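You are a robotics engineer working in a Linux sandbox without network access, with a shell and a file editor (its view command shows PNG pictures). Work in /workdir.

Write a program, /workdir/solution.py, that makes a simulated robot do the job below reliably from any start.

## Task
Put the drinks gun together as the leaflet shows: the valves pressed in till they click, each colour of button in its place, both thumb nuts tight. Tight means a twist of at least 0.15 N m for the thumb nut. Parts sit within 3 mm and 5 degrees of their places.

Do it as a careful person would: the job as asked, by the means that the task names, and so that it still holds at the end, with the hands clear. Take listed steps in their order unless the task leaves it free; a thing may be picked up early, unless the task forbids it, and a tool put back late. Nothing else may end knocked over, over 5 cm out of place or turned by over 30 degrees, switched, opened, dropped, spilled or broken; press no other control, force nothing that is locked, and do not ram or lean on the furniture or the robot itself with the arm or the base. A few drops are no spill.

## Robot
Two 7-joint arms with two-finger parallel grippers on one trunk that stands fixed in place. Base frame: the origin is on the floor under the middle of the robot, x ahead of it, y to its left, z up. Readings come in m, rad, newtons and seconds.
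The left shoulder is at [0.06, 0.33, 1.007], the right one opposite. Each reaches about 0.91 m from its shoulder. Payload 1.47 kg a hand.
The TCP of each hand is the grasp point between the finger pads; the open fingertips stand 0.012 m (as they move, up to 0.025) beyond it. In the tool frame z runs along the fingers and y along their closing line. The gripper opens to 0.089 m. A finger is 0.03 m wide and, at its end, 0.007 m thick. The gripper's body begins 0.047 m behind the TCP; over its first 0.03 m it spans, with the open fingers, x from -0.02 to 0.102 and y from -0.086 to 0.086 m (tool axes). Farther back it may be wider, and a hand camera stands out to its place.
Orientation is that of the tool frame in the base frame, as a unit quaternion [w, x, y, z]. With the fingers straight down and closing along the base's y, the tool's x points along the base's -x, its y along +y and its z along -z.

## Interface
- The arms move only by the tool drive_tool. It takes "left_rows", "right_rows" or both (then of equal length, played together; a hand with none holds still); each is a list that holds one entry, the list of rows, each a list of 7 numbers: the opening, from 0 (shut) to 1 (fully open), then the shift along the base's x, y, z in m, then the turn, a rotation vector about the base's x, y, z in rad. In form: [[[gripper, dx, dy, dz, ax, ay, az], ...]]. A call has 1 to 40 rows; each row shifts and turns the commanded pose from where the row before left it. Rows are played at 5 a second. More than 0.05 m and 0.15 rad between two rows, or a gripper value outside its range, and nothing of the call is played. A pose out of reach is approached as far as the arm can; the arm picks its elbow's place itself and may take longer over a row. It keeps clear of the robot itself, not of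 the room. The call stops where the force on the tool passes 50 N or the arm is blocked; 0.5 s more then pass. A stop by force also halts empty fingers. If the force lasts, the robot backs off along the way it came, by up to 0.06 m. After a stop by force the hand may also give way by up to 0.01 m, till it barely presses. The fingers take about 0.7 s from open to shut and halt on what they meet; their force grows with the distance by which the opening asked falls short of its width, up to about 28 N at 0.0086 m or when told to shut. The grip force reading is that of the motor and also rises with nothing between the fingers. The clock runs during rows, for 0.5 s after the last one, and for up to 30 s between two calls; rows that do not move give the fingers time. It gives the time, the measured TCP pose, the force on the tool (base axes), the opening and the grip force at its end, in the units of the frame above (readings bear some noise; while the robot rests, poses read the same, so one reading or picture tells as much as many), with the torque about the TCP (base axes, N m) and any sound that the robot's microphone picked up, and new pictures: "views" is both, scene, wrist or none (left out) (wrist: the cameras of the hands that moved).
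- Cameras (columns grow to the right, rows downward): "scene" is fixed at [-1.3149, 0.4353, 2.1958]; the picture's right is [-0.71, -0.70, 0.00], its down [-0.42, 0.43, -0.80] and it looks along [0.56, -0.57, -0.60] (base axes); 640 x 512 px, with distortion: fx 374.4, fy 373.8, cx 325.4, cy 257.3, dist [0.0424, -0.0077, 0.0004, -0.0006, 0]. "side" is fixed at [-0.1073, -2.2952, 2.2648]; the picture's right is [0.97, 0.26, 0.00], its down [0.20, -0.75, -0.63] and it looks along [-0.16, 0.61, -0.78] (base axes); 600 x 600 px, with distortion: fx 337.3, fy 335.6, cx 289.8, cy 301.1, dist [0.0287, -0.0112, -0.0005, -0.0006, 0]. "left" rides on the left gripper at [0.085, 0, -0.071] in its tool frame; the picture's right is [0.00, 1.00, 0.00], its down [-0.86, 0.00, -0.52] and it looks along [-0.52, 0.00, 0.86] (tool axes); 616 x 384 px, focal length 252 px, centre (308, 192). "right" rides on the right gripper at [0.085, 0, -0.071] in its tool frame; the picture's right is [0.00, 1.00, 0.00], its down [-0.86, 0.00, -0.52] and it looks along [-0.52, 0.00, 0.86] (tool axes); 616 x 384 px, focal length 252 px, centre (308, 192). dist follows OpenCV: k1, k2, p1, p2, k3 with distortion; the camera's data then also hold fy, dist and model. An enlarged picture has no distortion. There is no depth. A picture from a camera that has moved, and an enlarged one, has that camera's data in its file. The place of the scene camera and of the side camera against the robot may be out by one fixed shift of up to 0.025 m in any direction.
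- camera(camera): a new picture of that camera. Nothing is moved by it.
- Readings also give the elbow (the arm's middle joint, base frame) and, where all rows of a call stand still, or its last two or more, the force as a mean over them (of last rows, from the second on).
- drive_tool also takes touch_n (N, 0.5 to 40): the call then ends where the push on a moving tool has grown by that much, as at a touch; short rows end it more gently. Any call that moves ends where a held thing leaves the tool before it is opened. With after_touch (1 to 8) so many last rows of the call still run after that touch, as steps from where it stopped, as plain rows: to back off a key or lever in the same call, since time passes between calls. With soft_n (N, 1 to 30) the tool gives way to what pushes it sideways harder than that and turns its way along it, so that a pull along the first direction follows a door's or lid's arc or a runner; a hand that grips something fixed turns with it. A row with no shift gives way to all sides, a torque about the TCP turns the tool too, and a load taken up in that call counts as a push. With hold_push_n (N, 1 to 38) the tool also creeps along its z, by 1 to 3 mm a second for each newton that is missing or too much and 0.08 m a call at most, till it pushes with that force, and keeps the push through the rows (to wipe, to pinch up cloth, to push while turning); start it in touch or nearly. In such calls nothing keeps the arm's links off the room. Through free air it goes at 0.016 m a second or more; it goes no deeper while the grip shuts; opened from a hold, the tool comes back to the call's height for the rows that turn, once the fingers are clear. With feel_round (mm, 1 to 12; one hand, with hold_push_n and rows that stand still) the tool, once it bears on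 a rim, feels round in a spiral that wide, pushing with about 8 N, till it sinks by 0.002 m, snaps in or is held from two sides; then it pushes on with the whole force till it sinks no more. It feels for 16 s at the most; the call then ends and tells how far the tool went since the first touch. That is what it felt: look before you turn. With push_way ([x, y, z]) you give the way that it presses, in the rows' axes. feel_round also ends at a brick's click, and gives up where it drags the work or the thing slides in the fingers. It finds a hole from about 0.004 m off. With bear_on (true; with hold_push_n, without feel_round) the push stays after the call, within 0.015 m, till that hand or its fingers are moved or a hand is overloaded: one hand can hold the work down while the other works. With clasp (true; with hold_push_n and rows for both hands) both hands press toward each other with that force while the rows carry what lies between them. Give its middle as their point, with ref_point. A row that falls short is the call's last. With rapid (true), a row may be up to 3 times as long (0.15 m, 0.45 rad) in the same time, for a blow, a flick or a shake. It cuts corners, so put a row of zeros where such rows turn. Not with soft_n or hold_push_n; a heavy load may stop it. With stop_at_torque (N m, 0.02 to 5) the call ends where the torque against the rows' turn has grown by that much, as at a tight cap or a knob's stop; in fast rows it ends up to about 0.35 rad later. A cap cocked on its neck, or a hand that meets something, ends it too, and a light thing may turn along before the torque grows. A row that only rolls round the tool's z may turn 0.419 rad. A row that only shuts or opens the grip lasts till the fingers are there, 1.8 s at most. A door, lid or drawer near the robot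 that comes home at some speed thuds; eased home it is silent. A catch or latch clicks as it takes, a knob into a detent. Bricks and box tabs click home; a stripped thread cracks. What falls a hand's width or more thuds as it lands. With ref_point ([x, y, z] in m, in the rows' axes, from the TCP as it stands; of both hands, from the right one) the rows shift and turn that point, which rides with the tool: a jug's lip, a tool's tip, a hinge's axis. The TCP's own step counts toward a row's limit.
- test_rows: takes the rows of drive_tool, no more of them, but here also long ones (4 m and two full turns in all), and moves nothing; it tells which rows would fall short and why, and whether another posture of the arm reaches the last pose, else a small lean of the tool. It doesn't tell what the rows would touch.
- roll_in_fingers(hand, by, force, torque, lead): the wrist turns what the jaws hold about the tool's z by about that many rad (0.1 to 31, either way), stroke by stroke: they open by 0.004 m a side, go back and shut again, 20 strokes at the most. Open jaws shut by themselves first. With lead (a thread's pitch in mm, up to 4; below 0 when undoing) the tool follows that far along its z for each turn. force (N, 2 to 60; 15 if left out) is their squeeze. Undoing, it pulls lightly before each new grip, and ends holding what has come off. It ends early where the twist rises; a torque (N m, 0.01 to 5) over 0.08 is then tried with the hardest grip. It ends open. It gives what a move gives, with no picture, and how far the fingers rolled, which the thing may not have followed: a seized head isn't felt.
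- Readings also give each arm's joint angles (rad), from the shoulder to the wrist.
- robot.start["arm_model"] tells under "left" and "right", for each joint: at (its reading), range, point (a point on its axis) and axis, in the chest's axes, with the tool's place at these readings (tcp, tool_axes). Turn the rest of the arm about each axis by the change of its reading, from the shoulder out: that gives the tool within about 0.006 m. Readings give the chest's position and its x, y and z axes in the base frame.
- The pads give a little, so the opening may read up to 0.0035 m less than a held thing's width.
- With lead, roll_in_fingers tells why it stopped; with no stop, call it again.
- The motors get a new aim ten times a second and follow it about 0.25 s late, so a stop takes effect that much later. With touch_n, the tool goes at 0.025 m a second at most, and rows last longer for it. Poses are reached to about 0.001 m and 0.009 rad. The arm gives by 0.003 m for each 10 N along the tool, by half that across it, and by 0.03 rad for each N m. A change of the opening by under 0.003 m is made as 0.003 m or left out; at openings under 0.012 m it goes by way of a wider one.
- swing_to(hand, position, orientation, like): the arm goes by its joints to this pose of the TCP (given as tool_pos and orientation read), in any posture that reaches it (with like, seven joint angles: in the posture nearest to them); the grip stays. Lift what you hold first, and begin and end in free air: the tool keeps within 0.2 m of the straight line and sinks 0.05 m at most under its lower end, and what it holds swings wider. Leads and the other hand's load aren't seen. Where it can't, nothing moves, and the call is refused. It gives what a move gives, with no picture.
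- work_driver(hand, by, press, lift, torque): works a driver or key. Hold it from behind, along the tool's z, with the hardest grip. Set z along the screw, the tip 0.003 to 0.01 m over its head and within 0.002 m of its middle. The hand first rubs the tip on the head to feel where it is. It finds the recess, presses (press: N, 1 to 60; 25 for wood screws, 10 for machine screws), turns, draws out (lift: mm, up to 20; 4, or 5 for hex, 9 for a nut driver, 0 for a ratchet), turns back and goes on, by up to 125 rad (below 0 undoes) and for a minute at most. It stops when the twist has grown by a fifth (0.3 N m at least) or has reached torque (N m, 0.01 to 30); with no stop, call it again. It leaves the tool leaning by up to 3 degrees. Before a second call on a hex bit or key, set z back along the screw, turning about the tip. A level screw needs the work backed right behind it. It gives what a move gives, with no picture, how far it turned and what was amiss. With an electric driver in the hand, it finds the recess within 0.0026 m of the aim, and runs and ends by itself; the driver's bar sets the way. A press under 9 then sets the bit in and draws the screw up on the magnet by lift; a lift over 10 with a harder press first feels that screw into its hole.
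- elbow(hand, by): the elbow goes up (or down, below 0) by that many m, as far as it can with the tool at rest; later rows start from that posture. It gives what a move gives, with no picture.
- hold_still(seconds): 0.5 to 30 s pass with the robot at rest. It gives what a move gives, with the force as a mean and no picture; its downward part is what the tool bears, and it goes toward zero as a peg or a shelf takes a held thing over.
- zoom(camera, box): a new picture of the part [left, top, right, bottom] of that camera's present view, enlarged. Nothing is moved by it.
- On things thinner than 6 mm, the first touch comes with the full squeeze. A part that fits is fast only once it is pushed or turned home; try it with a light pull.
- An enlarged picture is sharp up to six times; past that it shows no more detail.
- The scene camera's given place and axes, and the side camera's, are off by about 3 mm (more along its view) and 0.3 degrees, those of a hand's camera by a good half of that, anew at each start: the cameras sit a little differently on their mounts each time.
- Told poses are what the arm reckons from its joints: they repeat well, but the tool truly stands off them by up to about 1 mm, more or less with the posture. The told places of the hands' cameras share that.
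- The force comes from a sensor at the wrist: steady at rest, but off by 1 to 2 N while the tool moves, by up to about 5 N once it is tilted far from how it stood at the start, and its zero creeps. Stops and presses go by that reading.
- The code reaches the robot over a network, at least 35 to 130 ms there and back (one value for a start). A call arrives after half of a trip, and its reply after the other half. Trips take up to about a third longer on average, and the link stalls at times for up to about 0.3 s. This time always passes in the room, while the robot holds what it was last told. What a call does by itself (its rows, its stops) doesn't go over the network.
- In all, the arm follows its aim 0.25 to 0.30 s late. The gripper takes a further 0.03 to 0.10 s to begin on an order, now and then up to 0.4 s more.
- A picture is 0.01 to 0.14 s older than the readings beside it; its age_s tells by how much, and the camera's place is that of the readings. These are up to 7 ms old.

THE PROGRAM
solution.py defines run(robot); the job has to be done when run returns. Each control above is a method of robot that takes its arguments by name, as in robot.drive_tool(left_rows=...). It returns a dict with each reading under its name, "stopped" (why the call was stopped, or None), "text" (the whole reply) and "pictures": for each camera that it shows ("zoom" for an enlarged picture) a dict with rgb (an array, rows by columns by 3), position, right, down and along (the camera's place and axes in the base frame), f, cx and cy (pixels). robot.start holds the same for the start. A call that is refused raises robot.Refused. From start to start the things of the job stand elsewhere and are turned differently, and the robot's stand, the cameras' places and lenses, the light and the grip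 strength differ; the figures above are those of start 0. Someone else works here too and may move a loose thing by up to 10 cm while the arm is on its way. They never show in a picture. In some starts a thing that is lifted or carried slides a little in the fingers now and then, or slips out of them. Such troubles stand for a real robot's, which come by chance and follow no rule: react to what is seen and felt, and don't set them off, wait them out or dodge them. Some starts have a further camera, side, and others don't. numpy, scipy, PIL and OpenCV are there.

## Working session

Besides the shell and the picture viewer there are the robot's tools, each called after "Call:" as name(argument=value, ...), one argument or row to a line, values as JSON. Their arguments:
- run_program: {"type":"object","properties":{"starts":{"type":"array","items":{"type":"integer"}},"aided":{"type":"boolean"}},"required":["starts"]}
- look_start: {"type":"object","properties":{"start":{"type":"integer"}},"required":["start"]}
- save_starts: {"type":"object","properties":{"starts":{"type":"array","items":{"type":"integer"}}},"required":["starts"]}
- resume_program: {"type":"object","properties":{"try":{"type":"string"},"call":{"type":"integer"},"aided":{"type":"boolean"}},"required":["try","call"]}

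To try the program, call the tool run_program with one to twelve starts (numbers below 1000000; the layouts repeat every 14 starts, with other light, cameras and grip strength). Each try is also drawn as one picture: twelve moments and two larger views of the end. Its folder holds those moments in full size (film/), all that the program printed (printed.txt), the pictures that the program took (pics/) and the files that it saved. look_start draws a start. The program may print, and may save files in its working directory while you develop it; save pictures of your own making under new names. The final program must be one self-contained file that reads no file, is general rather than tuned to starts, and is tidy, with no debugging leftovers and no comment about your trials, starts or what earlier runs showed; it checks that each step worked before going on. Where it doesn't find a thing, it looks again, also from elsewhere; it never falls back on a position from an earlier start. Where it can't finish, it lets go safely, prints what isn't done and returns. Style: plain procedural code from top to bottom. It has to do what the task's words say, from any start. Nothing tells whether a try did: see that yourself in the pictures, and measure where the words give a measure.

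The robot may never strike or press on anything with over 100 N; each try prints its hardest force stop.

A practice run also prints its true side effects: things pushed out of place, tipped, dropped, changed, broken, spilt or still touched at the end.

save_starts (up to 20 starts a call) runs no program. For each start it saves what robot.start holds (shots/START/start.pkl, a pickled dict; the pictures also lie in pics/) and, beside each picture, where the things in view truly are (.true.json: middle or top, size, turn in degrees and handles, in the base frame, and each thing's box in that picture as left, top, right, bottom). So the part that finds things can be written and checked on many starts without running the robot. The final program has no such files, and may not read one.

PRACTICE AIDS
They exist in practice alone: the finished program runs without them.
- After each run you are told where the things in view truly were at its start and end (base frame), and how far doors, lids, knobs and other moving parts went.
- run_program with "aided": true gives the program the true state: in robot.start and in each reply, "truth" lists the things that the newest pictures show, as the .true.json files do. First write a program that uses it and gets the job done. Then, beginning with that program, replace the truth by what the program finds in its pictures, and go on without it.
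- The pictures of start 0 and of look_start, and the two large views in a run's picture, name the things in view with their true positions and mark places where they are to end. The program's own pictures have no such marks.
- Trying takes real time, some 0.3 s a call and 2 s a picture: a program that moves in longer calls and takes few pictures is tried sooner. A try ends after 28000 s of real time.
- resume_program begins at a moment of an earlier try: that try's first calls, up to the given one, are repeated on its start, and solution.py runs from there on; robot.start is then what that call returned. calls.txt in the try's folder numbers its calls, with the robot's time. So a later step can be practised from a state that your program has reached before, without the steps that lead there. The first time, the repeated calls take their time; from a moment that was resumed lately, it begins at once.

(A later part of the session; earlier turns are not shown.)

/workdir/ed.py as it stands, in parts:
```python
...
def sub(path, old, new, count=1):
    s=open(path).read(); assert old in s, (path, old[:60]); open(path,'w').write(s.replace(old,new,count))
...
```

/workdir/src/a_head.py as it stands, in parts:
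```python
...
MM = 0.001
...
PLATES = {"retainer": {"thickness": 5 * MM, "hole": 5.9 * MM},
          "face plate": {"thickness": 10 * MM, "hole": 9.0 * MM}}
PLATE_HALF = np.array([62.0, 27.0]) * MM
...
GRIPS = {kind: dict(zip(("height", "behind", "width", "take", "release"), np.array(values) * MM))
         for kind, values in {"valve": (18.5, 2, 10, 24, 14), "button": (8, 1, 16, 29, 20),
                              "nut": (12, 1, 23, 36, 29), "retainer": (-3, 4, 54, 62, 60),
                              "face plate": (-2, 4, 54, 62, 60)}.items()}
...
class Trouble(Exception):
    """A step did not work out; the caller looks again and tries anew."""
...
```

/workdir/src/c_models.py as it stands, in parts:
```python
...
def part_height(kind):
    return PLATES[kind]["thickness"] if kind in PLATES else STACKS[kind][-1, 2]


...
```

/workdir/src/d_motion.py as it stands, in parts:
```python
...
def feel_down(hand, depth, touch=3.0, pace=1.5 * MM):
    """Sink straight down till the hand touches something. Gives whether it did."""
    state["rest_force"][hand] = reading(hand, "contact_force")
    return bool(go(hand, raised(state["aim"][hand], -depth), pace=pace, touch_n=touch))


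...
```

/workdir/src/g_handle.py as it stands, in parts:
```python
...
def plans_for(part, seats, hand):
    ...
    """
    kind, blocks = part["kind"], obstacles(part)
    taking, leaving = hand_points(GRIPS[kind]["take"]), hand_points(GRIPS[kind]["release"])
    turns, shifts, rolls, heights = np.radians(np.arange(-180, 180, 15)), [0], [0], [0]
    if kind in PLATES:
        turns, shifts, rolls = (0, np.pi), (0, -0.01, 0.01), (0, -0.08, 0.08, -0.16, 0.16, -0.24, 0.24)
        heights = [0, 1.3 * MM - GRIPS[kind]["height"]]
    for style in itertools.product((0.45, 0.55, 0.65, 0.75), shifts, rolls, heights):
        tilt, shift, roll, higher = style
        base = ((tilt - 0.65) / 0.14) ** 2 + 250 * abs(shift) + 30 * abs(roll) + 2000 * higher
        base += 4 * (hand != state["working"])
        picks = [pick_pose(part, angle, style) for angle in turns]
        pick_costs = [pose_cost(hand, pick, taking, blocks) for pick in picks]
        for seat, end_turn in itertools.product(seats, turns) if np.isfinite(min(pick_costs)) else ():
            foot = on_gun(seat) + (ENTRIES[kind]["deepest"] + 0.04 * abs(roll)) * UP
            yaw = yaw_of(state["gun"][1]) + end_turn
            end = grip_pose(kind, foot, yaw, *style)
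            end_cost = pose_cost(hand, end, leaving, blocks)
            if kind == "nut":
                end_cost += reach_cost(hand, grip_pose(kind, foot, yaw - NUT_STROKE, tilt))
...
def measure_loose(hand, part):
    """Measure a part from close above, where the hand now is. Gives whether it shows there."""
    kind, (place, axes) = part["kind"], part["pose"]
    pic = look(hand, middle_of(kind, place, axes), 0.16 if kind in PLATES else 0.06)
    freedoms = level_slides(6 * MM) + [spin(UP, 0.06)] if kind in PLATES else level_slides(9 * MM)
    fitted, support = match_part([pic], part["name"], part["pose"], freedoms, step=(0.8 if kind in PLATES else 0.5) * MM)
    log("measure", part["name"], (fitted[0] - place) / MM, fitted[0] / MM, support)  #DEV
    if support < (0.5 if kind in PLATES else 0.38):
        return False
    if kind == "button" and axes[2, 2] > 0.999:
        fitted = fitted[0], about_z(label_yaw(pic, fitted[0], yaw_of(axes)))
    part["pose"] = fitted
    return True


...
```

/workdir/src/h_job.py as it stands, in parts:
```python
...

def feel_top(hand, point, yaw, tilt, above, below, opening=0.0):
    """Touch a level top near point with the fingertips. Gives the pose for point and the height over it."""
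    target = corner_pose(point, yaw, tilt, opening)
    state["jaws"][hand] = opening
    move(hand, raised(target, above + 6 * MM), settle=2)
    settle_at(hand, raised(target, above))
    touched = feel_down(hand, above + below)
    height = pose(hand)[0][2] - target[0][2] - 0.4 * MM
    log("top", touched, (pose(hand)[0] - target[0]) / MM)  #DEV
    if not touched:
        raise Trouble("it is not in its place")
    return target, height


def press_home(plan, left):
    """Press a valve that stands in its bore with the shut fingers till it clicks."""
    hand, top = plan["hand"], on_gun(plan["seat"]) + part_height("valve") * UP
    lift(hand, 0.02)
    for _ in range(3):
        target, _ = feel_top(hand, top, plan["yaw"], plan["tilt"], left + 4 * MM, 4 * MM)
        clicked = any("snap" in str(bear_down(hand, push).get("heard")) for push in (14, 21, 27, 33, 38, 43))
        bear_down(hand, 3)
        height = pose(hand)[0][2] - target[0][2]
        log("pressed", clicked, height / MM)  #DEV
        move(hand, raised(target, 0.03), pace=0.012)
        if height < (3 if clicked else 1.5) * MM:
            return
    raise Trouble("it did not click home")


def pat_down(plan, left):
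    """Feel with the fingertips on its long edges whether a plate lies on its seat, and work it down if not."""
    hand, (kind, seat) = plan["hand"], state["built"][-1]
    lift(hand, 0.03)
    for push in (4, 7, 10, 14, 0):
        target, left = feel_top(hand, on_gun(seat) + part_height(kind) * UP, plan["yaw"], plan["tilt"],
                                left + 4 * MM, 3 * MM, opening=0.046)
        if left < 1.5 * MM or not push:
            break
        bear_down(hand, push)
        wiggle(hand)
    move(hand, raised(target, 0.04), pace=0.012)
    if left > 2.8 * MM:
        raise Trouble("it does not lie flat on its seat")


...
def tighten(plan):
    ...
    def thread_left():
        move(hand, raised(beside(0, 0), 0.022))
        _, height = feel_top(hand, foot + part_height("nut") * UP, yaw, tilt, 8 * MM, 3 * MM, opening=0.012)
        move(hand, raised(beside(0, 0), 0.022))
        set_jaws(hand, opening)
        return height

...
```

```bash
cd /workdir && cat src/g_stray.py src/g_tip.py
```

```text
# ---------------------------------------------------------------- parts that have fallen or been moved

def colour_spots(pic, before, name):
    """Points, each with a score, where the colour of a round part shows that no known part explains."""
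    alike, blur = likeness(pic, name), 4.5 * MM * pic["f"] / (pic["eye"][2] - table_height())
    score = alike * (0.4 + 0.6 * (1 if pic is before else novelty(pic, before)))
    for kind, place, axes in known_parts():
        if kind in ("button", "nut") or name in ("valve", "white button"):
            outline = np.int32(project(pic, place + 1.15 * part_points(kind) @ axes.T).clip(-9999, 9999))
            score *= cv2.fillConvexPoly(np.ones(score.shape), cv2.convexHull(outline), 0.5 * (kind in PLATES))
    score = cv2.GaussianBlur(score, (0, 0), blur) - 0.7 * cv2.GaussianBlur(alike, (0, 0), 3 * blur)
    rows, columns = np.nonzero((score == maximum_filter(score, 21)) & (score > 0.06))
    blocks, spots = obstacles(), []
    for value, *pixel in sorted(zip(score[rows, columns], columns, rows), reverse=True)[:8]:
        ray = np.linspace(on_level(pic, pixel, table_height() + 0.12), on_level(pic, pixel, table_height()), 120)
        clear = gaps(ray, blocks).min(axis=1)
        landing = np.argmax(clear < MM)
        spots += [(value, ray[max(landing - 6, 0)], 0.0), (0.5 * value, ray[np.argmax(clear < 6 * MM)], 0.0)]
    return spots


def suspects(name, views):
    """Points, the likeliest first, where a missing part may be, each with a guess at its yaw."""
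    if name in PLATES:
        spots = [spot for pic, _ in views for height in (0.015, 0.045, 0.09)
                 for spot in hole_patterns(pic, table_height() + height, PLATES[name]["hole"])]
    else:
        spots = [spot for pic, before in views for spot in colour_spots(pic, before, name)]
    chosen = []
    for _, point, yaw in sorted(spots, key=lambda spot: -spot[0]):
        if in_kit_area(point, 0.1) and all(np.linalg.norm(point - other) > 0.018 for other, _ in chosen):
            chosen.append((point, yaw))
    return chosen


def two_looks(point, span):
    """Two pictures of what lies at a point, from places well apart that have a clear sight of it."""
    ball, blocks = point + 8 * MM * np.vstack([np.eye(3), -np.eye(3)[:2]]), obstacles()

    def drawback(spot):
        sight = sight_lines(ball, spot + 0.19 * UP, 0.15, 3 * MM)[:, 2:]
        return np.mean(gaps(sight, blocks).min(axis=(1, 2)) < 0) + np.linalg.norm(spot - point)

    spots = [point + state["gun"][1] @ [x, y, 0] for x in (-0.05, 0.01, 0.06)
             for y in (-0.2, -0.13, -0.06, 0.0, 0.06, 0.13, 0.2)]
    pics, eyes = [], []
    for spot in sorted(spots, key=drawback):
        if all(np.linalg.norm(spot - other) > 0.1 for other in eyes):
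            try:
                pic = look(look_down(spot, 0.19, yaw_of(state["gun"][1])), point, span)
            except Trouble:
                continue
            if not pics or np.linalg.norm(pic["eye"] - pics[0]["eye"]) > 0.07:
                pics.append(pic)
                eyes.append(spot)
            if len(pics) == 2:
                return pics
    raise Trouble("a place can't be seen from two sides")


def tipped(yaw, tilt):
    """The axes of a round part whose top has fallen by tilt toward yaw."""
    return about_z(yaw) @ turn([0, tilt, 0])


def fit_stray(pics, name, point, yaw):
    """Fit a part in any attitude near a point to two pictures. Gives its pose and how well it fits."""
    ray = unit(point - pics[0]["eye"])
    side = unit(np.cross(ray, pics[1]["eye"] - point))
    if name in PLATES:
        attitudes = [about_z(yaw + askew) @ turn([roll, pitch, 0]) for askew in (-0.08, -0.04, 0, 0.04, 0.08)
                     for roll in (-0.6, -0.35, 0, 0.35, 0.6) for pitch in (-0.6, -0.35, 0, 0.35, 0.6)]
        stages = (1, (10, 10, 0), 0, 2.5, 12), (2, (3, 3, 27), 0, 2.5, 5), (2, (2, 2, 4), 0.2, 2.5, 2)
    else:
        attitudes = [tipped(2 * np.pi * share / count, np.radians(tilt)) for tilt, count in
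                     ((0, 1), (35, 10), (68, 20), (92, 24), (115, 20), (145, 10), (180, 1)) for share in range(count)]
        stages = (1, (15, 15, 0), 0, 1.3, 20), (2, (2, 2, 18), 0, 1.3, 6), (2, (1, 1, 2.5), 0.2, 1.2, 1)
    fits = [((point - middle_of(kind_of(name), 0, axes), axes), 0.0) for axes in attitudes]
    for count, reaches, lean, step, kept in (*stages, (2, (0.6, 0.6, 1.2), 0.04, 0.8, 1)):
        slides = [slide(way, reach * MM) for way, reach in zip((side, np.cross(ray, side), ray), reaches) if reach]
        fits = [match_part(pics[:count], name, start, slides + [
            spin(axis, lean * share) for axis, share in zip(start[1].T, (1, 1, 0.15 * (name in PLATES))) if lean * share],
            step=step * MM, polished=int(lean > 0)) for start, _ in fits]
        fits = sorted(fits, key=lambda fit: -fit[1])[:kept]
    return fits[0]


def settled(kind, place, axes):
    """A measured pose, made level if it nearly is and put down on what is right under it."""
    middle = middle_of(kind, place, axes)
    if abs(axes[2, 2]) > np.cos(0.04 if kind in PLATES else 0.12):
        axes = Rotation.align_vectors([UP * np.sign(axes[2, 2])], [axes[:, 2]])[0].as_matrix() @ axes
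    place = middle - middle_of(kind, 0, axes)
    points, blocks = place + part_points(kind) @ axes.T, obstacles()
    heights = points[:, 2:] - blocks[:, -1]
    over = (gaps(points * [1, 1, 0], solid(blocks) - [0, 0, 0, 0, 0, 0, 1, 0]) < -MM) & (heights > -4 * MM)
    gap = heights[over & (blocks[:, -1] < middle[2])].min(initial=1.0)
    return place - UP * gap * (gap < 4 * MM), axes


def locate(name, point, yaw=0.0):
    """Look closely whether a part that is not known yet rests near a point. Gives it, or None."""
    kind = kind_of(name)
    pics = two_looks(point, 0.17 if kind in PLATES else 0.08)
    fitted, support = fit_stray(pics, name, point, yaw)
    place, axes = settled(kind, *fitted)
    gap = gaps(fitted[0] + part_points(kind) @ fitted[1].T, obstacles()).min()
    known = any(other[0] == kind and np.linalg.norm(middle_of(*other) - middle_of(kind, place, axes)) < 8 * MM
                for other in known_parts())
    log("locate", name, point / MM, middle_of(kind, *fitted) / MM, axes[:, 2], support, "gap", gap / MM, known)  #DEV
    if support < (0.5 if kind in PLATES else 0.38) or known:
        return None
    if kind in STACKS and axes[2, 2] > 0.999:
        axes = about_z(label_yaw(pics[0], place, yaw_of(state["gun"][1])) if kind == "button" else 0)
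    sure = support > 0.48 and (-3.6 * MM < gap < 5 * MM or (kind in STACKS and axes[2, 2] > 0.95))
    return {"kind": kind, "name": name, "pose": (place, axes), "support": support, "sure": sure}


def still_there(part, pics):
    fits = [match_part([pic], part["name"], part["pose"], level_slides(2.5 * MM), step=0.8 * MM, polished=1)
            for pic in pics]
    log("  still", part["name"], np.array([support for _, support in fits]))  #DEV
    return max(support for _, support in fits) > 0.45


def take_stock():
    """Look the table over again: keep the parts that are where they were, and search for the others."""
    views, doubtful = look_over(USUAL_VIEWS), []
    state["loose"] = [part for part in state["loose"] if still_there(part, [pic for pic, _ in views])]
    for further in (False, True):
        names = [name for name in dict.fromkeys(state["wanted"]) if missing(name)]
        if names and further:
            views = look_over(FURTHER_VIEWS)
        for name in names:
            for point, yaw in suspects(name, views)[:8]:
                part = locate(name, point, yaw) if missing(name) else None
                if part:
                    (state["loose"] if part["sure"] else doubtful).append(part)
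    for part in sorted(doubtful, key=lambda part: -part["support"]):
        if missing(part["name"]):
            state["loose"].append(part)


# ---------------------------------------------------------------- setting parts right

def bite(kind, offset, turned):
    """Where the two pads meet a round part, and how much of its length they then hold.

    The part's pose is given in the tool's axes, from the middle of the pads' ends.
    """
    def under_pads(points, margin):
        return (np.abs(points[..., 0]) < 0.015 - margin) & (points[..., 2] < -margin)

    heights = np.arange(0.5 * MM, part_height(kind), MM)
    radii = STACKS[kind][np.searchsorted(STACKS[kind][:, 2], heights), 0]
    core = offset + heights[:, None] * turned[:, 2]
    skin = core[:, None] + radii[:, None, None] * (circle(0, 0, 0, 1, 24)[:, :3] @ turned.T)
    covered = skin[under_pads(skin, -MM), 1]
    if not len(covered):
        return 0.0, 0.0, 0.0
    low, high = covered.min(), covered.max()
    if abs(turned[1, 2]) < 0.01:
        return low, high, MM * np.sum(under_pads(core, 1.5 * MM) & (2 * radii > high - low - 3.2 * MM))
    ends = [np.abs(skin[..., 1] - end) < 1.5 * MM for end in (low, high)]
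    return low, high, 16 * MM * min(under_pads(skin[end], MM).mean() for end in ends)


def way_down(kind, offset, turned):
    """The tilt at which best to set down a part held so, and what that costs: least if it then stands."""
    axis = turned[:, 2]
    upright = np.arctan2(axis[0], -axis[2])
    for further, slack, cost in ((0, 0.3 if kind == "button" else 0.26, 0), (np.pi / 2, 0.25, 12),
                                 (-np.pi / 2, 0.25, 12), (np.pi, 0.2, 24)):
        wanted = wrap(upright + further)
        tilt = np.clip(wanted, TILTS[0], TILTS[-1])
        up = UP @ leaning(0, tilt)
        spare = -0.015 * abs(up[0]) - ((offset + part_points(kind) @ turned.T) @ up).min()
        if abs(tilt - wanted) <= slack and spare > (-2 if cost else 1.5) * MM:
            return tilt, cost + 12 * abs(tilt - wanted) + max(0, 3 - spare / MM)
    return 0.0, np.inf


def loose_grips(part):
    """The ways to grip a round part however it lies, each with what it costs to set the part right from there.

    A part that lies nearly square to the pads is taken to come square; another one can only be moved.
    """
    kind, (place, axes) = part["kind"], part["pose"]
    middle, lowest = middle_of(kind, place, axes), (place + part_points(kind) @ axes.T)[:, 2].min()
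    for angle, tilt in itertools.product(np.radians(np.arange(0, 360, 12)), TILTS):
        yaw = np.arctan2(axes[1, 2], axes[0, 2]) + angle
        tool = leaning(yaw, tilt)
        reach, hand = min((reach_cost(hand, (middle, tool)) + 3 * (hand != state["working"]), hand) for hand in HANDS)
        turned = tool.T @ axes
        askew = abs(turned[1, 2])
        if askew < 0.22:
            turned = Rotation.align_vectors([turned[:, 2] * [1, 0, 1]], [turned[:, 2]])[0].as_matrix() @ turned
        for ahead, height in itertools.product(np.arange(-21, 22, 3.0), (2, 4, 5.4, 7, 10, 14, 19)) if reach < np.inf else ():
            corner = np.append(middle[:2], lowest + height * MM) + ahead * MM * heading(yaw)
            tips = corner + tool[:, 0] * (0.015 if tilt >= 0 else -0.015)
            offset = (middle - tips) @ tool - middle_of(kind, 0, turned)
            low, high, length = bite(kind, offset, turned)
            if length >= 5 * MM and high - low > 9 * MM:
                end_tilt, cost = way_down(kind, offset, turned) if askew < 0.22 else (tilt, 18 + 6 * (askew < 0.97))
                shift = np.array([0, (low + high) / 2, -fingertip(high - low)])
                yield {"cost": cost + reach + 15 * askew * (askew < 0.22) + max(0, 5 - length / (2 * MM)), "hand": hand,
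                       "yaw": yaw, "target": (tips + tool @ shift, tool), "width": high - low,
                       "in_hand": (offset - shift, turned), "end_tilt": end_tilt}


def approach_to(target, points, blocks):
    """A path to a pose, from above or else from behind, and what it costs for want of room."""
    cost, behind = crowding(points, target, solid(blocks)), (target[0] - 0.04 * heading(yaw_of(target[1])), target[1])
    if np.isfinite(cost) or not np.isfinite(crowding(points, target, blocks)):
        return [raised(target, 0.04), target], cost
    path = [raised(behind, 0.04), behind, target]
    return path, 3 + max(crowding(points, step, blocks) for step in steps_along(path))


def best_grips(part):
    """The best few grips for which there is room, each with an opening and an approach."""
    blocks, found = obstacles(part), []
    for grip in sorted(loose_grips(part), key=lambda grip: grip["cost"]):
        if not np.isfinite(grip["cost"]) or (len(found) > 5 and grip["cost"] > found[5]["cost"]):
            break
        between_pads = np.vstack([pad_points(share * grip["width"]) for share in (0.0, 0.5, 1.0)])
        for opening, extra in ((grip["width"] + 13 * MM, 0), (grip["width"] + 8 * MM, 4)):
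            approach, cost = approach_to(grip["target"], np.vstack([hand_points(opening), between_pads]), blocks)
            if np.isfinite(cost):
                found.append(dict(grip, cost=grip["cost"] + cost + extra, opening=opening, approach=approach))
        found.sort(key=lambda grip: grip["cost"])
    return found[:6]


def ways_out(outline, blocks):
    """Level shifts, the best first and each with its cost, that give a part more room and keep it on its support."""
    foot, found = outline[:, 2].min(), []
    walls = blocks[blocks[:, -1] > foot + 2.5 * MM]

    def space(shift):
        return gaps(outline + shift, solid(walls)).min(axis=1).clip(None, 0.025).mean()

    for angle, length in itertools.product(np.radians(np.arange(0, 360, 15)), (0.012, 0.02, 0.03, 0.045, 0.06, 0.08)):
        shift = length * heading(angle)
        clear = gaps(outline + np.linspace(0, shift, 12)[:, None], walls).min(axis=(1, 2))
        under = np.append(outline.mean(axis=0)[:2], foot - 13 * MM) + shift
        x, y, _ = (under - state["gun"][0]) @ state["gun"][1]
        supported = gaps(under, solid(blocks)).min() < -8 * MM and -0.24 < x < 0.1 and abs(y) < 0.24
        if supported and clear.min() > min(clear[0], 0) - 2.5 * MM and space(shift) > space(0) + 1.5 * MM:
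            found.append((20 + 400 * (0.025 - space(shift)) + 50 * length - clear.min().clip(None, 0) / MM, shift))
    return sorted(found, key=lambda way: way[0])


def best_sweep(part):
    """The best way for the shut fingertips to push a hemmed-in part out from behind, or to draw it out by its top."""
    (place, axes), blocks, points, best = part["pose"], obstacles(part), hand_points(0.0), {"cost": np.inf}
    outline = place + part_points(part["kind"]) @ axes.T
    crowns = np.array(part_blocks(part["kind"], place, axes))[:, [0, 1, -1]]
    top, low = crowns[:, 2].max(), np.append(outline.mean(axis=0)[:2], outline[:, 2].min() + 3.5 * MM)
    for (cost, shift), quarter, tilt in itertools.product(ways_out(outline, blocks), range(4), (0, 0.3, 0.6, 0.9, 1.15)):
        if cost > best["cost"]:
            break
        way = unit(shift)
        tool = leaning(np.arctan2(way[1], way[0]) + quarter * np.pi / 2, tilt)
        placed = points @ tool.T
        tip = placed[placed[:, 2] < placed[:, 2].min() + 0.1 * MM].mean(axis=0)
        placed += low - tip
        back = (placed[placed[:, 2] < top] @ way).max(initial=low @ way) - (outline @ way).min() + 3 * MM
        strokes = [(low - tip - back * way, shift + 3 * MM * way, 0.0)]
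        rolling = np.linalg.norm(np.cross(shift, axes[:, 2])) * (abs(axes[2, 2]) < 0.9)
        strokes += [(crown - tip, shift, 3 * MM) for crown in crowns if crown[2] > top - 3 * MM and rolling < 0.015]
        for (start, stroke, press), hand in itertools.product(strokes, HANDS):
            ends = (start, tool), (start + stroke, tool)
            total = cost + 3 * tilt + 200 * rolling + 3 * (hand != state["working"])
            total += max(reach_cost(hand, end) for end in ends)
            if total < best["cost"]:
                (way_in, entering), (way_back, leaving) = (approach_to(end, points, blocks) for end in ends)
                total += max(entering, leaving, crowding(points, between(*ends, 0.5), blocks))
                if total < best["cost"]:
                    best = {"cost": total, "hand": hand, "in": way_in, "out": way_back[::-1], "press": press}
    return best


def next_grip_cost(hand, spot, axis, blocks):
    """How awkward it will be to stand up a part that lies at a spot, which takes a nearly level hand at its top end."""
    yaw, opening = np.arctan2(-axis[1], -axis[0]), GRIPS[state["held"]["kind"]]["take"]
    cost = pose_cost(hand, corner_pose(spot + 4 * MM * UP, yaw, TILTS[-1], opening), hand_points(opening), blocks)
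    return min(cost, 20 + 8 * abs(wrap(yaw - bearing(hand, spot))))


def clear_spot(hand, tilt):
    """The tool's pose, at this tilt, for setting the held round part down where it is easy to take again."""
    blocks, options, (offset, turned) = obstacles(), [], state["held"]["in_hand"]
    points = np.vstack([hand_points(state["held"]["width"] + 9 * MM), load_points()])
    for x, y in itertools.product(np.arange(-0.235, 0.05, 0.025), np.arange(-0.2, 0.22, 0.025)):
        spot = on_gun([x, y, -GUN_HEIGHT])
        space = gaps(spot[None], solid(blocks[1:])).min()
        for swivel in (0, 0.4, -0.4, 0.8, -0.8, 1.3, -1.3, 1.8, -1.8, 2.3, -2.3) if space > 0.022 else ():
            axes = leaning(bearing(hand, spot) + swivel, tilt)
            place = spot - axes @ middle_of(state["held"]["kind"], offset, turned)
            place[2] = spot[2] - (points @ axes.T)[:, 2].min()
            cost = pose_cost(hand, (place, axes), points, blocks[1:]) + max(0, 5 - space / 0.01) ** 2
            axis = axes @ turned[:, 2]
            if np.isfinite(cost):
                cost += next_grip_cost(hand, spot, axis, blocks) if abs(axis[2]) < 0.8 else 0
                options.append((cost + 6 * np.linalg.norm(place - pose(hand)[0]), (place, axes)))
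    options = [target for _, target in sorted(options, key=lambda option: option[0])]
    if not options:
        raise Trouble("there is no free spot to set it down")
    return next((target for target in options[:40:4] if reachable(hand, [raised(target, 0.06), target])), options[0])


def set_down(hand, target):
    """Lower the held part to a pose of the tool till it touches, let it go and rise. Gives its middle."""
    travel(hand, raised(target, 0.04))
    move(hand, raised(target, 9 * MM), pace=0.02, settle=2)
    feel_down(hand, 15 * MM, touch=2.0)
    middle, opening = middle_of(state["held"]["kind"], *held_pose(hand)), state["held"]["width"] + 9 * MM
    state["held"] = None
    set_jaws(hand, opening)
    lift(hand, 0.045)
    return middle


def find_again(part, point):
    """Measure a part that has just been put at a point, and count it among the loose ones. Gives it anew."""
    state["loose"] = [other for other in state["loose"] if other is not part]
    part = locate(part["name"], point)
    if part is None:
        raise Trouble("it did not stay where it was put")
    state["loose"].append(part)
    return part


def sweep_out(part, sweep):
    """Move a part along its support with the shut fingertips. Gives it anew."""
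    hand, start, end = sweep["hand"], sweep["in"][-1], sweep["out"][0]
    log("SWEEP", part["name"], hand, sweep["cost"], (end[0] - start[0]) / MM, sweep["press"], "yaw", yaw_of(start[1]), start[1][2, 0], len(sweep["in"]), len(sweep["out"]))  #DEV
    use(hand)
    state["jaws"][hand] = 0.0
    state["mishaps"].append(start)
    travel(hand, sweep["in"][0])
    if go(hand, *[raised(step, sweep["press"]) for step in sweep["in"][1:]], pace=5 * MM, touch_n=4):
        raise Trouble("the fingers met something on their way to it")
    if sweep["press"]:
        feel_down(hand, 2 * sweep["press"], touch=2.0)
    go(hand, (state["aim"][hand][0] + end[0] - start[0], end[1]), pace=4 * MM, touch_n=7)
    short = (pose(hand)[0] - end[0]) * [1, 1, 0]
    move(hand, *[(place + short + sweep["press"] * UP, axes) for place, axes in sweep["out"]], pace=7 * MM)
    return find_again(part, middle_of(part["kind"], *part["pose"]) + end[0] - start[0] + short)


def set_right(part, grips):
    """Move a round part that has fallen over, or stands awkwardly, a step nearer to standing free. Gives it anew."""
    hand = grips[0]["hand"]
    use(hand)
    if hand not in state["calibrated"]:
        look_down(part["pose"][0], 0.25, yaw_of(state["gun"][1]), hand)
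    grip = next((grip for grip in grips if grip["hand"] == hand and reachable(hand, grip["approach"])), grips[0])
    log("REGRIP", part["name"], hand, grip["cost"], "yaw", grip["yaw"], "tilt", np.arctan2(grip["target"][1][2, 0], -grip["target"][1][2, 2]), grip["end_tilt"], "axis", grip["in_hand"][1][:, 2], len(grip["approach"]), grip["width"], grip["opening"])  #DEV
    state["jaws"][hand] = grip["opening"]
    travel(hand, grip["approach"][0])
    seen = part["pose"][0]
    measure_loose(hand, part)
    approach = [(place + part["pose"][0] - seen, axes) for place, axes in grip["approach"]]
    move(hand, approach[0], settle=1)
    grasp(hand, part, approach, grip["width"], 0.025, grip["in_hand"])
    state["held"]["end_tilt"] = grip["end_tilt"]
    move(hand, *[raised(step, 1.5 * MM) for step in approach[::-1]], pace=7 * MM)
    return find_again(part, set_down(hand, clear_spot(hand, grip["end_tilt"])))


def back_off():
    """After trouble: rise, and set down what the hand still holds where it can be taken again."""
    hand, held = state["working"], state["held"]
    if holding(hand) and not go(hand, raised(pose(hand), 0.045), pace=5 * MM, touch_n=12):
        offset, turned = held["in_hand"]
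        if held["kind"] in PLATES:
            axes = held["pose"][1] @ turned.T
            set_down(hand, (held["pose"][0] - axes @ offset, axes))
        else:
            set_down(hand, clear_spot(hand, held.get("end_tilt", np.arctan2(turned[0, 2], -turned[2, 2]))))
        return
    state["held"] = None
    if state["jaws"][hand] == 0:
        set_jaws(hand, min(float(reading(hand, "opening")) + 6 * MM, FULL_OPENING))
    place, axes = pose(hand)
    if room(hand_points(state["jaws"][hand]), (place, axes), solid(obstacles()[1:])) < -3 * MM and axes[2, 0] > 0.8:
        place = place - 0.04 * heading(yaw_of(axes))
    go(hand, (place, axes), raised((place, axes), 0.045), pace=0.01)
```

```bash
cd /workdir && cat devhooks.py && echo ------- && cat x14.py && echo ------- && cat x15.py && echo ------ && cat t9.py && echo ----- && cat ed.py L S show.py dev.py
```

```text
# ---- dev hooks
import pickle as _pk, re as _re, time as _time
np.set_printoptions(precision=2, suppress=True, linewidth=200)
_N = [0]; _T = [None]; _LOG = open('log.txt', 'w')
def log(*a):
    print(f"[{_N[0]}]", *[round(float(x), 3) if isinstance(x, (float, np.floating)) else x for x in a], file=_LOG, flush=True)
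def trace(control, arguments, reply):
    _N[0] += 1
    if 'truth' in reply: _T[0] = reply['truth']
    if control in ('zoom', 'camera'): return
    hands = [h for h in HANDS if h + '_rows' in arguments or arguments.get('hand') == h] or (list(HANDS) if control == 'hold_still' else [])
    extra = [l for l in reply['text'].split('\n') if not _re.match(r'(clock|left_|right_|chest|(left|right) joints allow)', l)]
    opts = {k: v for k, v in arguments.items() if not k.endswith('_rows') and k not in ('hand','like','position','orientation')}
    extra = [l for l in extra if not l.startswith('stops so far')]
    newkeys = [k for k in reply if not _re.match(r'(clock|left|right|chest|text|stopped|pictures|truth|stops|heard)', k)]
    if newkeys: extra.append(str({k: reply[k] for k in newkeys}))
    if control == 'test_rows':
        log('  test', extra); return
    for h in hands:
        log(' ', control[:5], h[0], len(arguments.get(h + '_rows', [[]])[0]), opts or '', 't', reply['clock'], np.array(reply[h + '_tool_pos']) * 1000, 'F', reply.get(h + '_mean force', reply[h + '_contact_force']), 'M', reply[h + '_moment'], 'w', round(reply[h + '_opening'] * 1000, 1), reply[h + '_gripper_force'], 'j', np.array(reply[h + '_joint angles']), _re.sub(r'; the commanded pose now.*got','',' | '.join(extra)).replace('the force on the tool changed by as much as was asked','touch'))
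def keep(pic):
    d = {k: v for k, v in pic.items() if k != 'rgb'}
    d['png'] = cv2.imencode('.png', pic['rgb'].astype(np.uint8))[1]
    d['state'] = {k: v for k, v in state.items() if k not in ('robot', 'reading', 'first_views')}
    pic['n'] = d['n'] = _N[0]; d['truth'] = _T[0]
    _pk.dump(d, open(f'p{_N[0]:04d}.pkl', 'wb'))

def checkpoint(name):
    log('CHECKPOINT', name)
    _pk.dump((_N[0], {k: v for k, v in state.items() if k != 'robot' and (k != 'first_views' or name == 'b0')}), open(f'cp_{name}.pkl', 'wb'))
def restore(robot, run, name):
    n, d = _pk.load(open(f'/workdir/runs/{run}/cp_{name}.pkl', 'rb')); _N[0] = n
    state.update(d); state['robot'] = robot
    state['first_views'] = _pk.load(open(f'/workdir/runs/{run}/cp_b0.pkl', 'rb'))[1]['first_views']
E3 = np.eye(3)
def restore_at(robot, run, name, n, **jaws):
    restore(robot, run, name); _N[0] = n; state['reading'] = robot.start
    for h in HANDS: state['aim'][h] = pose(h)
    state['jaws'].update(jaws)
def snapshot():
    r = state['robot'].camera(camera='side' if 'side' in state['robot'].start['pictures'] else 'scene'); _N[0] += 1
    if 'truth' in r:
        log('TRUTH', *[f"{t['name'][:6]}{t['centre']}t{t['tilt']}y{t['yaw']}" for t in r['truth']])
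-------
# stress test: let go of parts at a random moment after the lift
_rng = np.random.default_rng()
_timer = [None]; _done = set()
P_DROP = {'valve': 0.17, 'button': 0.4, 'nut': 0.7, 'retainer': 0.7, 'face plate': 0.7}
_play, _take = play, take
def print(*a, **k):
    import builtins
    if k.get('file'): builtins.print(*a, **k)
def take(part, plan):
    _timer[0] = None
    _take(part, plan)
    key = len(state['built']), part['name']
    if key not in _done:
        _done.add(key)
        if _rng.random() < P_DROP[part['kind']]: _timer[0] = int(_rng.integers(0, 17))
def play(hand, rows, **options):
    if _timer[0] is not None and state['held'] and state['jaws'][hand] == 0:
        if _timer[0] < len(rows):
            k = _timer[0]; _timer[0] = None
            w = (state['held']['width'] + 0.004) / FULL_OPENING
            rows = [list(r) for r in rows][:k + 3] + [row(hand)] * 3
            for r in rows[k:k + 3]: r[0] = w
            rows = rows[:40]
            log('DROP', state['held']['name'], k, len(rows))
            _play(hand, rows, **options)
            raise Trouble('dropped')
        _timer[0] -= len(rows)
    return _play(hand, rows, **options)
_fetch, _loose_part = fetch, loose_part
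_none = [0]
class Skip(Exception): pass
def _count(t):
    if 'no hand' in str(t) or 'nowhere' in str(t):
        _pk.dump({k: v for k, v in state.items() if k not in ('robot', 'first_views')}, open(f'hard{_N[0]}.pkl', 'wb'))
        _none[0] += 1
        if _none[0] >= 2: raise Skip()
def fetch(part, seats):
    try:
        return _fetch(part, seats)
    except Trouble as t:
        _count(t); raise
def loose_part(name):
    try:
        return _loose_part(name)
    except Trouble as t:
        _count(t); raise
def run(robot):
    import builtins
    steps = [("valve", [bore]) for bore in BORES] + [("retainer", [np.zeros(3)])]
    steps += [(f"{colour} button", [bore]) for colour, bore in zip(LEAFLET_COLOURS, BORES)]
    steps += [("face plate", [np.zeros(3)]), ("nut", STUDS), ("nut", STUDS)]
    begin(robot)
    state["wanted"] = [name for name, _ in steps]
    find_gun(); feel_gun_height(); survey_kit(); checkpoint("b0")
    for name, places in steps:
        _none[0] = 0
        if name == 'valve': places = [BORES[len(state['built'])]]
        if kind_of(name) == 'button' and not any(k == 'valve' and np.allclose(s[:2], places[0][:2]) for k, s in state['built']):
            state['wanted'].remove(name); continue
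        try:
            install(name, places)
        except (Trouble, Skip) as t:
            builtins.print('FAILED', name, _N[0]); log('FAILED', name)
            if name in PLATES: break
            state['wanted'].remove(name)
            for p in state['loose']:
                if p['name'] == name and 'sure' in p: p['name'] = 'white button' if name != 'valve' and False else p['name']
            if name == 'valve' and any(p['name'] == name and 'sure' in p for p in state['loose']): state['loose'] = [p for p in state['loose'] if not (p['name'] == name and 'sure' in p)]
    stand_clear()
-------
def run(robot):
    begin(robot)
    state['jaws']['left'] = 0.023
    for k, yaw in enumerate((0.0, np.pi / 2)):
        swing('left', (np.array([0.45, 0.15, 1.0]), leaning(yaw, 0))); set_jaws('left', 0.023)
        if k == 0:
            z = np.array([0, 1.0, 0]); x = np.array([0, 0, 1.0])
            tool = np.column_stack([x, np.cross(z, x), z]); tool = turn([0.54, 0, 0]) @ tool
            swing('right', (np.array([0.45, -0.2, 1.09]) - tool @ CAMERA_PLACE, tool))
        pic = look('right'); 
        pic = look('right', pose('left')[0] + 0.09 * UP, 0.3)
        _pk.dump(pose('left'), open(f'left{k}.pkl', 'wb'))
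------
from dev import *
import time,sys
p=getpic('runs/020_start14',12,True)
for s in map(int,sys.argv[1:]):
    T=truth_of(s); gy=np.radians(45) if s==13 else 0
    steps = [("valve", [bore]) for bore in BORES] + [("retainer", [np.zeros(3)])]+[(f"{colour} button", [bore]) for colour, bore in zip(LEAFLET_COLOURS, BORES)]+[("face plate", [np.zeros(3)]), ("nut", STUDS), ("nut", STUDS)]
    state.update(fixtures={},loose=[],held=None,built=[],mishaps=[],wanted=[n for n,_ in steps],working='left',gun=(np.array([0.5238,0.5445,0.8035]) if s==13 else np.array([0.755,0.015,0.8035]),about_z(gy)))
    for t in T:
        kind=[k for k in GRIPS if k in t['name']][0]
        note_laid_out({'kind':kind,'name':t['name'] if kind=='button' else kind,'pose':(np.array([*t['centre'][:2],t['foot_top_z'][0]]),about_z(np.radians(t['yaw']+90)) if kind not in('valve','nut') else E3)})
    out=[]; t0=time.time()
    for name,places in steps:
        part=loose_part(name); kind=part['kind']
        seats=[pl+SEAT_HEIGHTS[kind]*UP for pl in places]; seats=[seat for seat in seats if not any(np.allclose(seat, s) for k, s in state["built"] if k == kind)]
        plans=sorted((pl for h in HANDS for pl in plans_for(part,seats,h)),key=lambda p:p['cost'])
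        if not plans: out.append(name+' NONE'); state['built'].append((kind,seats[0])); state['loose']=[p for p in state['loose'] if p is not part]; continue
        pl=plans[0]
        out.append(f"{pl['hand'][0]}{pl['cost']:.0f}/{pl['pick_cost']:.0f}"+('' if pl['straight'] or kind!='button' else '*')+(f"{np.array(pl['style'])}g{room(hand_points(GRIPS[kind]['take']),pl['pick'],solid(obstacles(part)))*1000:.0f}" if kind in PLATES else ''))
        state['working']=pl['hand']; state['loose']=[p for p in state['loose'] if p is not part]; state['built'].append((kind,pl['seat']))
    print(s,*out,int(time.time()-t0))
-----
import re
def sub(path, old, new, count=1):
    s=open(path).read(); assert old in s, (path, old[:60]); open(path,'w').write(s.replace(old,new,count))
def block(path, name, new):
    s=open(path).read()
    m=re.search(r'^def '+name+r'\(.*?(?=^def |^# -----|\Z)', s, re.S|re.M); assert m,(path,name)
    tail='\n\n\n' if m.end()<len(s) else '\n'
    open(path,'w').write(s[:m.start()]+(new.strip('\n')+tail if new else '')+s[m.end():])
#!/bin/bash
# L [run dir] : compact log
R=${1:-$(ls -d /workdir/runs/* | tail -1)}
sed -E 's/ j \[[^]]*\]//; s/  +/ /g' $R/log.txt
#!/bin/bash
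# S rundir... : stray summary
for r in "$@"; do echo == $r; ./L $r | grep -E "DROP|TROUBLE|REGRIP|SWEEP|locate|FAILED" | awk '!/locate/ || $(NF-3)>0.38' | sed -E 's/(locate [a-z ]+)\[[^]]*\] /\1/' | cut -c1-150; done
from dev import *
import sys
run=sys.argv[1] if sys.argv[1].startswith('runs') else lastrun('' if sys.argv[1]=='-' else sys.argv[1])
ns=[int(a) for a in sys.argv[4:]] or allpics(run)
print(run,ns)
mont([bgr(getpic(run,n)) for n in ns],'pics/m.png',int(sys.argv[2]),False,float(sys.argv[3]))
import glob, pickle, numpy as np, cv2
from mont import mont
for f in sorted(glob.glob('/workdir/src/*.py')): exec(compile(open(f).read(),f,'exec'),globals())
def draw(pic,model,col=(0,255,0),im=None,s=1):
    if im is None:
        im=np.clip(pic['rgb']*(220/np.percentile(pic['rgb'],99.5)),0,255).astype(np.uint8)[:,:,::-1].copy()
        if s!=1: im=cv2.resize(im,None,fx=s,fy=s,interpolation=cv2.INTER_CUBIC)
    for u,v in project(pic,model[:,:3]):
        cv2.circle(im,(int(((u+.5)*s-.5)*16),int(((v+.5)*s-.5)*16)),10,col,-1,cv2.LINE_AA,4)
    return im
state['told_mount']={'left':np.array([84.25,0.43,-70.88])*MM,'right':np.array([86.57,1.16,-70.34])*MM}
state['mount']=dict(state['told_mount']); state['sag']={'left':0.0,'right':0.0}; state['mishaps']=[]
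def prep(raw,h,opening=0.0887):
    p=prepared(raw,h); p['opening']=opening; return p
def calib(d,h):
    state['mount'][h]=state['told_mount'][h]
    p=prep(d[h+'_fingers'],h)
    sh,_,v=fit_edges([(p,moved(finger_model(),p["tcp"],p["tool"]))],p['tcp'],[slide(a,0.006) for a in p['tool'].T],step=0.8*MM)
    state['mount'][h]=state['told_mount'][h]-p['tool'].T@sh
    return v
E3=np.eye(3)
def log(*a): print(*[round(float(x), 3) if isinstance(x, (float, np.floating)) else x for x in a])
np.set_printoptions(precision=2, suppress=True, linewidth=200)
def lastrun(s=''):
    return sorted(glob.glob(f'/workdir/runs/*start{s}' if s!='' else '/workdir/runs/*'))[-1]
def getpic(run,n,restore=False):
    d=pickle.load(open(f'{run}/p{n:04d}.pkl','rb')); d['rgb']=cv2.imdecode(d['png'],1).astype(np.float32)
    if restore: state.update(d['state'])
    return d
def allpics(run): return [int(f[-8:-4]) for f in sorted(glob.glob(run+'/p????.pkl'))]
def bgr(p,n=None):
    im=np.clip(p['rgb']*(230/np.percentile(p['rgb'],99.5)),0,255).astype(np.uint8)[:,:,::-1].copy()
    cv2.putText(im,str(p.get('n','')),(5,22),0,0.8,(0,255,255),2); return im
import json
def truth_of(start):
    T={}
    for f in glob.glob(f'/workdir/shots/{start%14}/pics/*.true.json'):
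        for t in json.load(open(f))['things']: T[t['name']+str(t['centre'])]=t
    return list(T.values())
def strays(run):
    import re
    out={}
    for l in open(run+'/log.txt'):
        m=re.match(r'\[(\d+)\] STRAY (.*) \[(.*)\] (\S+) (\S+)',l)
        if m: out.setdefault((m[2],m[3],float(m[4]),float(m[5])),[]).append(int(m[1]))
    return [dict(name=k[0].replace('valve cartridge','valve').replace('thumb nut','nut'),kind='button' if 'button' in k[0] else 'nut' if 'nut' in k[0] else 'valve',c=np.array(eval(k[1])),tilt=k[2],yaw=k[3],pics=v) for k,v in out.items()]
def fixold():
    for k,v in state['fixtures'].items():
        state['fixtures'][k]=[b if len(b)==8 else b[:6]+[0.0]+b[6:] for b in v]
```

```bash
cd /workdir && ls runs | tail -40 && cat t20.py && ls runs/028_start6 | head -30
```

```text
021_start17
021_start19
021_start27
022_start14
022_start15
022_start18
022_start19
022_start20
022_start27
023_start15
023_start16
023_start17
023_start18
023_start19
023_start27
024_start15
025_start15
026_start28
026_start29
026_start30
026_start31
026_start32
026_start33
026_start34
026_start35
026_start36
026_start37
026_start38
026_start39
027_start10
027_start12
027_start13
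027_start2
027_start3
027_start8
028_start1
028_start4
028_start5
028_start6
029_start0
from dev import *
import time
cases=[(f'{s}{gp}',st) for s,gp,st in pickle.load(open('data/hard.pkl','rb'))]
for s,n in ((2,202),(2,762),(2,826),(12,204),(12,389),(10,86),(3,84),(8,228),(3,312)):
    r=f'runs/027_start{s}'; n=min(allpics(r),key=lambda m:abs(m-n))
    cases.append((f'{s}@{n}',getpic(r,n)['state']))
ims=[]
for label,st in cases:
    state.update(st); state.setdefault('sag',{}); state['mishaps']=[]; state['held']=None
    ps=[p for p in state['loose'] if 'sure' in p and p['kind']=='valve']
    part=ps[-1] if '@' in label else state['loose'][-1]
    k=part['kind']; others=[p for p in state['loose'] if p is not part]
    state['loose']=others; part['pose']=settled(k,*part['pose']); state['loose']=others+[part]
    t=time.time(); g=best_grips(part); t1=time.time(); sw=best_sweep(part); sw=dict(sw,start=sw['in'][-1],stroke=sw['out'][0][0]-sw['in'][-1][0]) if 'in' in sw else None; t2=time.time()
    print(label,k,'grip',g and (round(g[0]['cost'],1),round(g[0]['width']*1e3)),'sweep',sw and (round(sw['cost'],1),sw['stroke']@state['gun'][1]*1e3,sw['press'],round(sw['start'][1][2,0],2)),round(t1-t,1),round(t2-t1,1))
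    im=np.full((520,520,3),255,np.uint8)
    mid=(middle_of(k,*part['pose'])-state['gun'][0])@state['gun'][1]
    xs,ys=np.meshgrid(np.linspace(0.1,-0.1,520)+mid[0],np.linspace(0.1,-0.1,520)+mid[1],indexing='ij')
    P=on_gun(np.dstack([xs,ys,0*xs]))
    for b in sorted(obstacles(part)[1:],key=lambda b:b[-1]):
        P[...,2]=(b[-1]+max(b[-2],0.7))/2
        im[gaps(P,b[None])[...,0]<0]=int(230-(b[-1]-0.73)*1800)
    for b in part_blocks(k,*part['pose']):
        b=np.array(b); P[...,2]=(b[-1]+b[-2])/2; im[gaps(P,b[None])[...,0]<0]=(0,0,255)
    def dots(pts,col):
        for q in (pts-state['gun'][0])@state['gun'][1]:
            cv2.circle(im,(int(260-(q[1]-mid[1])*2600),int(260-(q[0]-mid[0])*2600)),2,col,-1)
    if sw:
        pts=hand_points(0)[:66]@sw['start'][1].T+sw['start'][0]; dots(pts,(0,160,0)); dots(pts+sw['stroke'],(0,255,0))
    if g: dots(hand_points(g[0]['opening'])[:66]@g[0]['target'][1].T+g[0]['target'][0],(255,0,0))
    cv2.putText(im,f"{label} g{g[0]['cost'] if g else -1:.0f} s{sw['cost'] if sw else -1:.0f}",(5,20),0,0.6,(255,0,255),2); ims.append(im)
mont(ims,'pics/m.png',5,False,0.7)
calls.txt
cp_b0.pkl
cp_b1.pkl
cp_b2.pkl
cp_b3.pkl
cp_b4.pkl
cp_b5.pkl
cp_b6.pkl
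film
film.png
hard657.pkl
hard677.pkl
log.txt
p0005.pkl
p0006.pkl
p0009.pkl
p0024.pkl
p0025.pkl
p0028.pkl
p0031.pkl
p0034.pkl
p0037.pkl
p0040.pkl
p0044.pkl
p0047.pkl
p0054.pkl
p0072.pkl
p0076.pkl
p0083.pkl
p0104.pkl
```

```bash
cd /workdir && python3 - <<'E'
from ed import *
sub('src/g_handle.py','if support < (0.5 if kind in PLATES else 0.38):\n        return False','if support < (0.5 if kind in PLATES else 0.27):\n        return False')
sub('src/g_stray.py','sure = support > 0.48 and','sure = support > 0.42 and')
sub('src/g_handle.py','''        tilt, shift, roll, higher = style
''','''        tilt, shift, roll, higher = style
        if kind in PLATES and GRIPS[kind]["height"] + higher + PLATE_HALF[1] * abs(roll) > part_height(kind) - 3.5 * MM:
            continue
''')
sub('src/h_job.py','def feel_top(hand, point, yaw, tilt, above, below, opening=0.0):','def feel_top(hand, point, yaw, tilt, above, opening=0.0):')
sub('src/h_job.py','touched = feel_down(hand, above + below)','touched = feel_down(hand, above + 7 * MM)')
sub('src/h_job.py','    if not touched:\n        raise Trouble("it is not in its place")','    if not touched or height < -3.5 * MM:\n        raise Trouble("it is not in its place")')
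sub('src/h_job.py','plan["tilt"], left + 4 * MM, 4 * MM)','plan["tilt"], left + 4 * MM)')
sub('src/h_job.py','left + 4 * MM, 3 * MM, opening=0.046)','left + 4 * MM, opening=0.046)')
sub('src/h_job.py','yaw, tilt, 8 * MM, 3 * MM, opening=0.012)','yaw, tilt, 8 * MM, opening=0.012)')
E
(python3 t9.py 0 1 2 3 4 5 6 > /tmp/a.txt &  python3 t9.py 7 8 9 10 11 12 13 > /tmp/b.txt; wait); cat /tmp/a.txt /tmp/b.txt
```

```text
0 l0/0 l0/0 l0/0 l0/0 l0/0 l0/0 l1/0[0.65 0.   0.   0.  ]g10 l1/0 l0/0 l0/0 l3/0 l9/1* l4/0 l6/0[0.55 0.   0.16 0.  ]g5 l0/0 l1/0 5
1 l0/0 l0/0 l0/0 l0/0 l0/0 l0/0 l3/0[ 0.65  0.   -0.08  0.  ]g5 l0/0 l0/0 l1/0 l4/0 l1/1 l3/0 l8/3[0.65 0.   0.16 0.  ]g2 l0/0 r4/0 5
2 l0/0 l0/0 l0/0 l0/0 l0/0 l0/0 l4/0[ 0.75  0.   -0.08  0.  ]g5 l0/0 l0/0 l8/1* l3/0 l0/0 l3/0 r5/0[0.65 0.   0.   0.  ]g11 r0/0 r1/0 5
3 l0/0 l0/0 l0/0 l0/0 l0/0 l0/0 l3/0[ 0.65  0.   -0.08  0.  ]g6 l2/1 l0/0 l0/0 l4/0 l4/2 l4/0 l6/3[0.65 0.   0.08 0.  ]g3 l1/0 l0/0 5
4 l0/0 l0/0 l0/0 l0/0 l0/0 l0/0 l2/0[0.65 0.   0.   0.  ]g4 l0/0 l1/0 l0/0 l3/0 l5/2 l3/0 r5/0[0.65 0.   0.   0.  ]g11 r1/0 l4/0 5
5 l0/0 l0/0 l0/0 l0/0 l0/0 l0/0 l1/0[0.65 0.   0.   0.  ]g9 l0/0 l2/1 l0/0 l4/0 l0/0 blue button NONE l2/0[0.75 0.   0.   0.  ]g11 l0/0 l1/0 5
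6 l0/0 l0/0 l0/0 l0/0 l0/0 l0/0 l4/0[ 0.65  0.   -0.08  0.  ]g4 l0/0 l0/0 l1/0 l4/0 l0/0 l3/0 l5/1[0.75 0.   0.08 0.  ]g5 l0/0 l2/1 5
7 l1/1 l0/0 l0/0 l1/1 l0/0 l0/0 l1/0[0.65 0.   0.   0.  ]g7 l0/0 l0/0 l2/1 r13/7 r0/0 l7/0 l2/1[0.55 0.   0.   0.  ]g4 l0/0 l0/0 5
8 l0/0 l0/0 l0/0 l0/0 l0/0 l0/0 l24/14[ 0.45  0.01 -0.16  0.  ]g1 l0/0 l1/0 l0/0 l3/0 l3/1 l3/0 r5/0[0.65 0.   0.   0.  ]g6 r0/0 r1/0 5
9 l0/0 l0/0 l0/0 l0/0 l0/0 l0/0 l1/0[0.65 0.   0.   0.  ]g10 l0/0 l1/0 l0/0 l3/0 l5/1 l5/2 l2/1[0.75 0.   0.   0.  ]g5 l0/0 l0/0 5
10 l0/0 l0/0 l0/0 l0/0 l0/0 l0/0 l6/0[ 0.65  0.   -0.16  0.  ]g4 l0/0 l0/0 l2/1 l4/0 l1/0 l3/0 l10/2[0.75 0.   0.24 0.  ]g2 l1/1 l1/0 5
11 l0/0 l0/0 l0/0 l0/0 l0/0 l0/0 l9/1[ 0.45  0.   -0.16  0.  ]g3 l0/0 l0/0 l1/0 l4/0 l3/1 l4/0 r5/0[0.65 0.   0.   0.  ]g11 r1/0 r1/0 5
12 l0/0 l0/0 l0/0 l0/0 l0/0 l0/0 l4/1[ 0.65  0.   -0.08  0.  ]g4 l0/0 l1/1 l0/0 l4/0 l2/1 r14/4 r1/0[0.65 0.   0.   0.  ]g11 r1/0 l4/0 5
13 l1/1 l1/1 l1/1 l1/1 l1/1 l1/1 l7/1[ 0.55  0.   -0.16  0.  ]g3 l1/1 l0/0 l4/3 l4/0 l1/1 l3/0 l1/0[0.65 0.   0.   0.  ]g11 l2/1 l0/0 4
```

```bash
cd /workdir && grep -h "top " runs/026_start*/log.txt | awk '{print $3}' | sort | uniq -c; ./L runs/028_start1 | grep -B3 -A1 "not in its place" | cut -c1-220 | head -30
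```

```text
      1 False
    172 True
[999] drive l 2 t 1378.5 [803.4 17.3 879.8] F [1.1, -0.2, -0.3] M [0.03, 0.13, -0.04] w 12.0 0.0 
[1000] drive l 8 {'touch_n': 3.0} t 1380.8 [803.8 17.3 869.9] F [1.1, -0.5, 1.9] M [0.07, 0.12, -0.01] w 12.0 0.1 
[1000] top False [ 0.64 0.3 -1.85]
[1000] TROUBLE nut it is not in its place
[1001] drive l 6 t 1382.6 [805.5 19. 914.6] F [1.0, -0.3, -0.4] M [0.04, 0.09, -0.01] w 12.0 0.0 
--
[1065] drive l 2 t 1495.4 [804. 18.1 879.9] F [0.9, -0.5, -0.2] M [0.08, 0.1, 0.01] w 11.5 0.1 
[1066] drive l 8 {'touch_n': 3.0} t 1497.7 [804.2 17.9 869.2] F [1.2, -0.7, 0.3] M [0.11, 0.13, 0.02] w 11.5 0.0 
[1066] top False [ 0.36 -0.06 -2.55]
[1066] TROUBLE nut it is not in its place
[1067] drive l 6 t 1499.5 [804.1 17.3 915.4] F [1.0, -0.6, -0.1] M [0.09, 0.12, 0.0] w 11.5 0.1 
--
[1129] drive l 2 t 1610.8 [802.6 16.7 879.3] F [1.1, -0.6, 0.3] M [0.11, 0.16, 0.01] w 12.4 0.1 
[1130] drive l 8 {'touch_n': 3.0} t 1613.1 [803. 16.9 869. ] F [1.5, -0.7, 1.1] M [0.1, 0.18, 0.01] w 12.4 0.1 
[1130] top False [-0.04 -0.14 -2.75]
[1130] TROUBLE nut it is not in its place
[1131] drive l 6 t 1614.9 [803.4 17. 913.9] F [1.2, -0.7, 0.1] M [0.11, 0.14, 0.01] w 12.4 0.1 
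```

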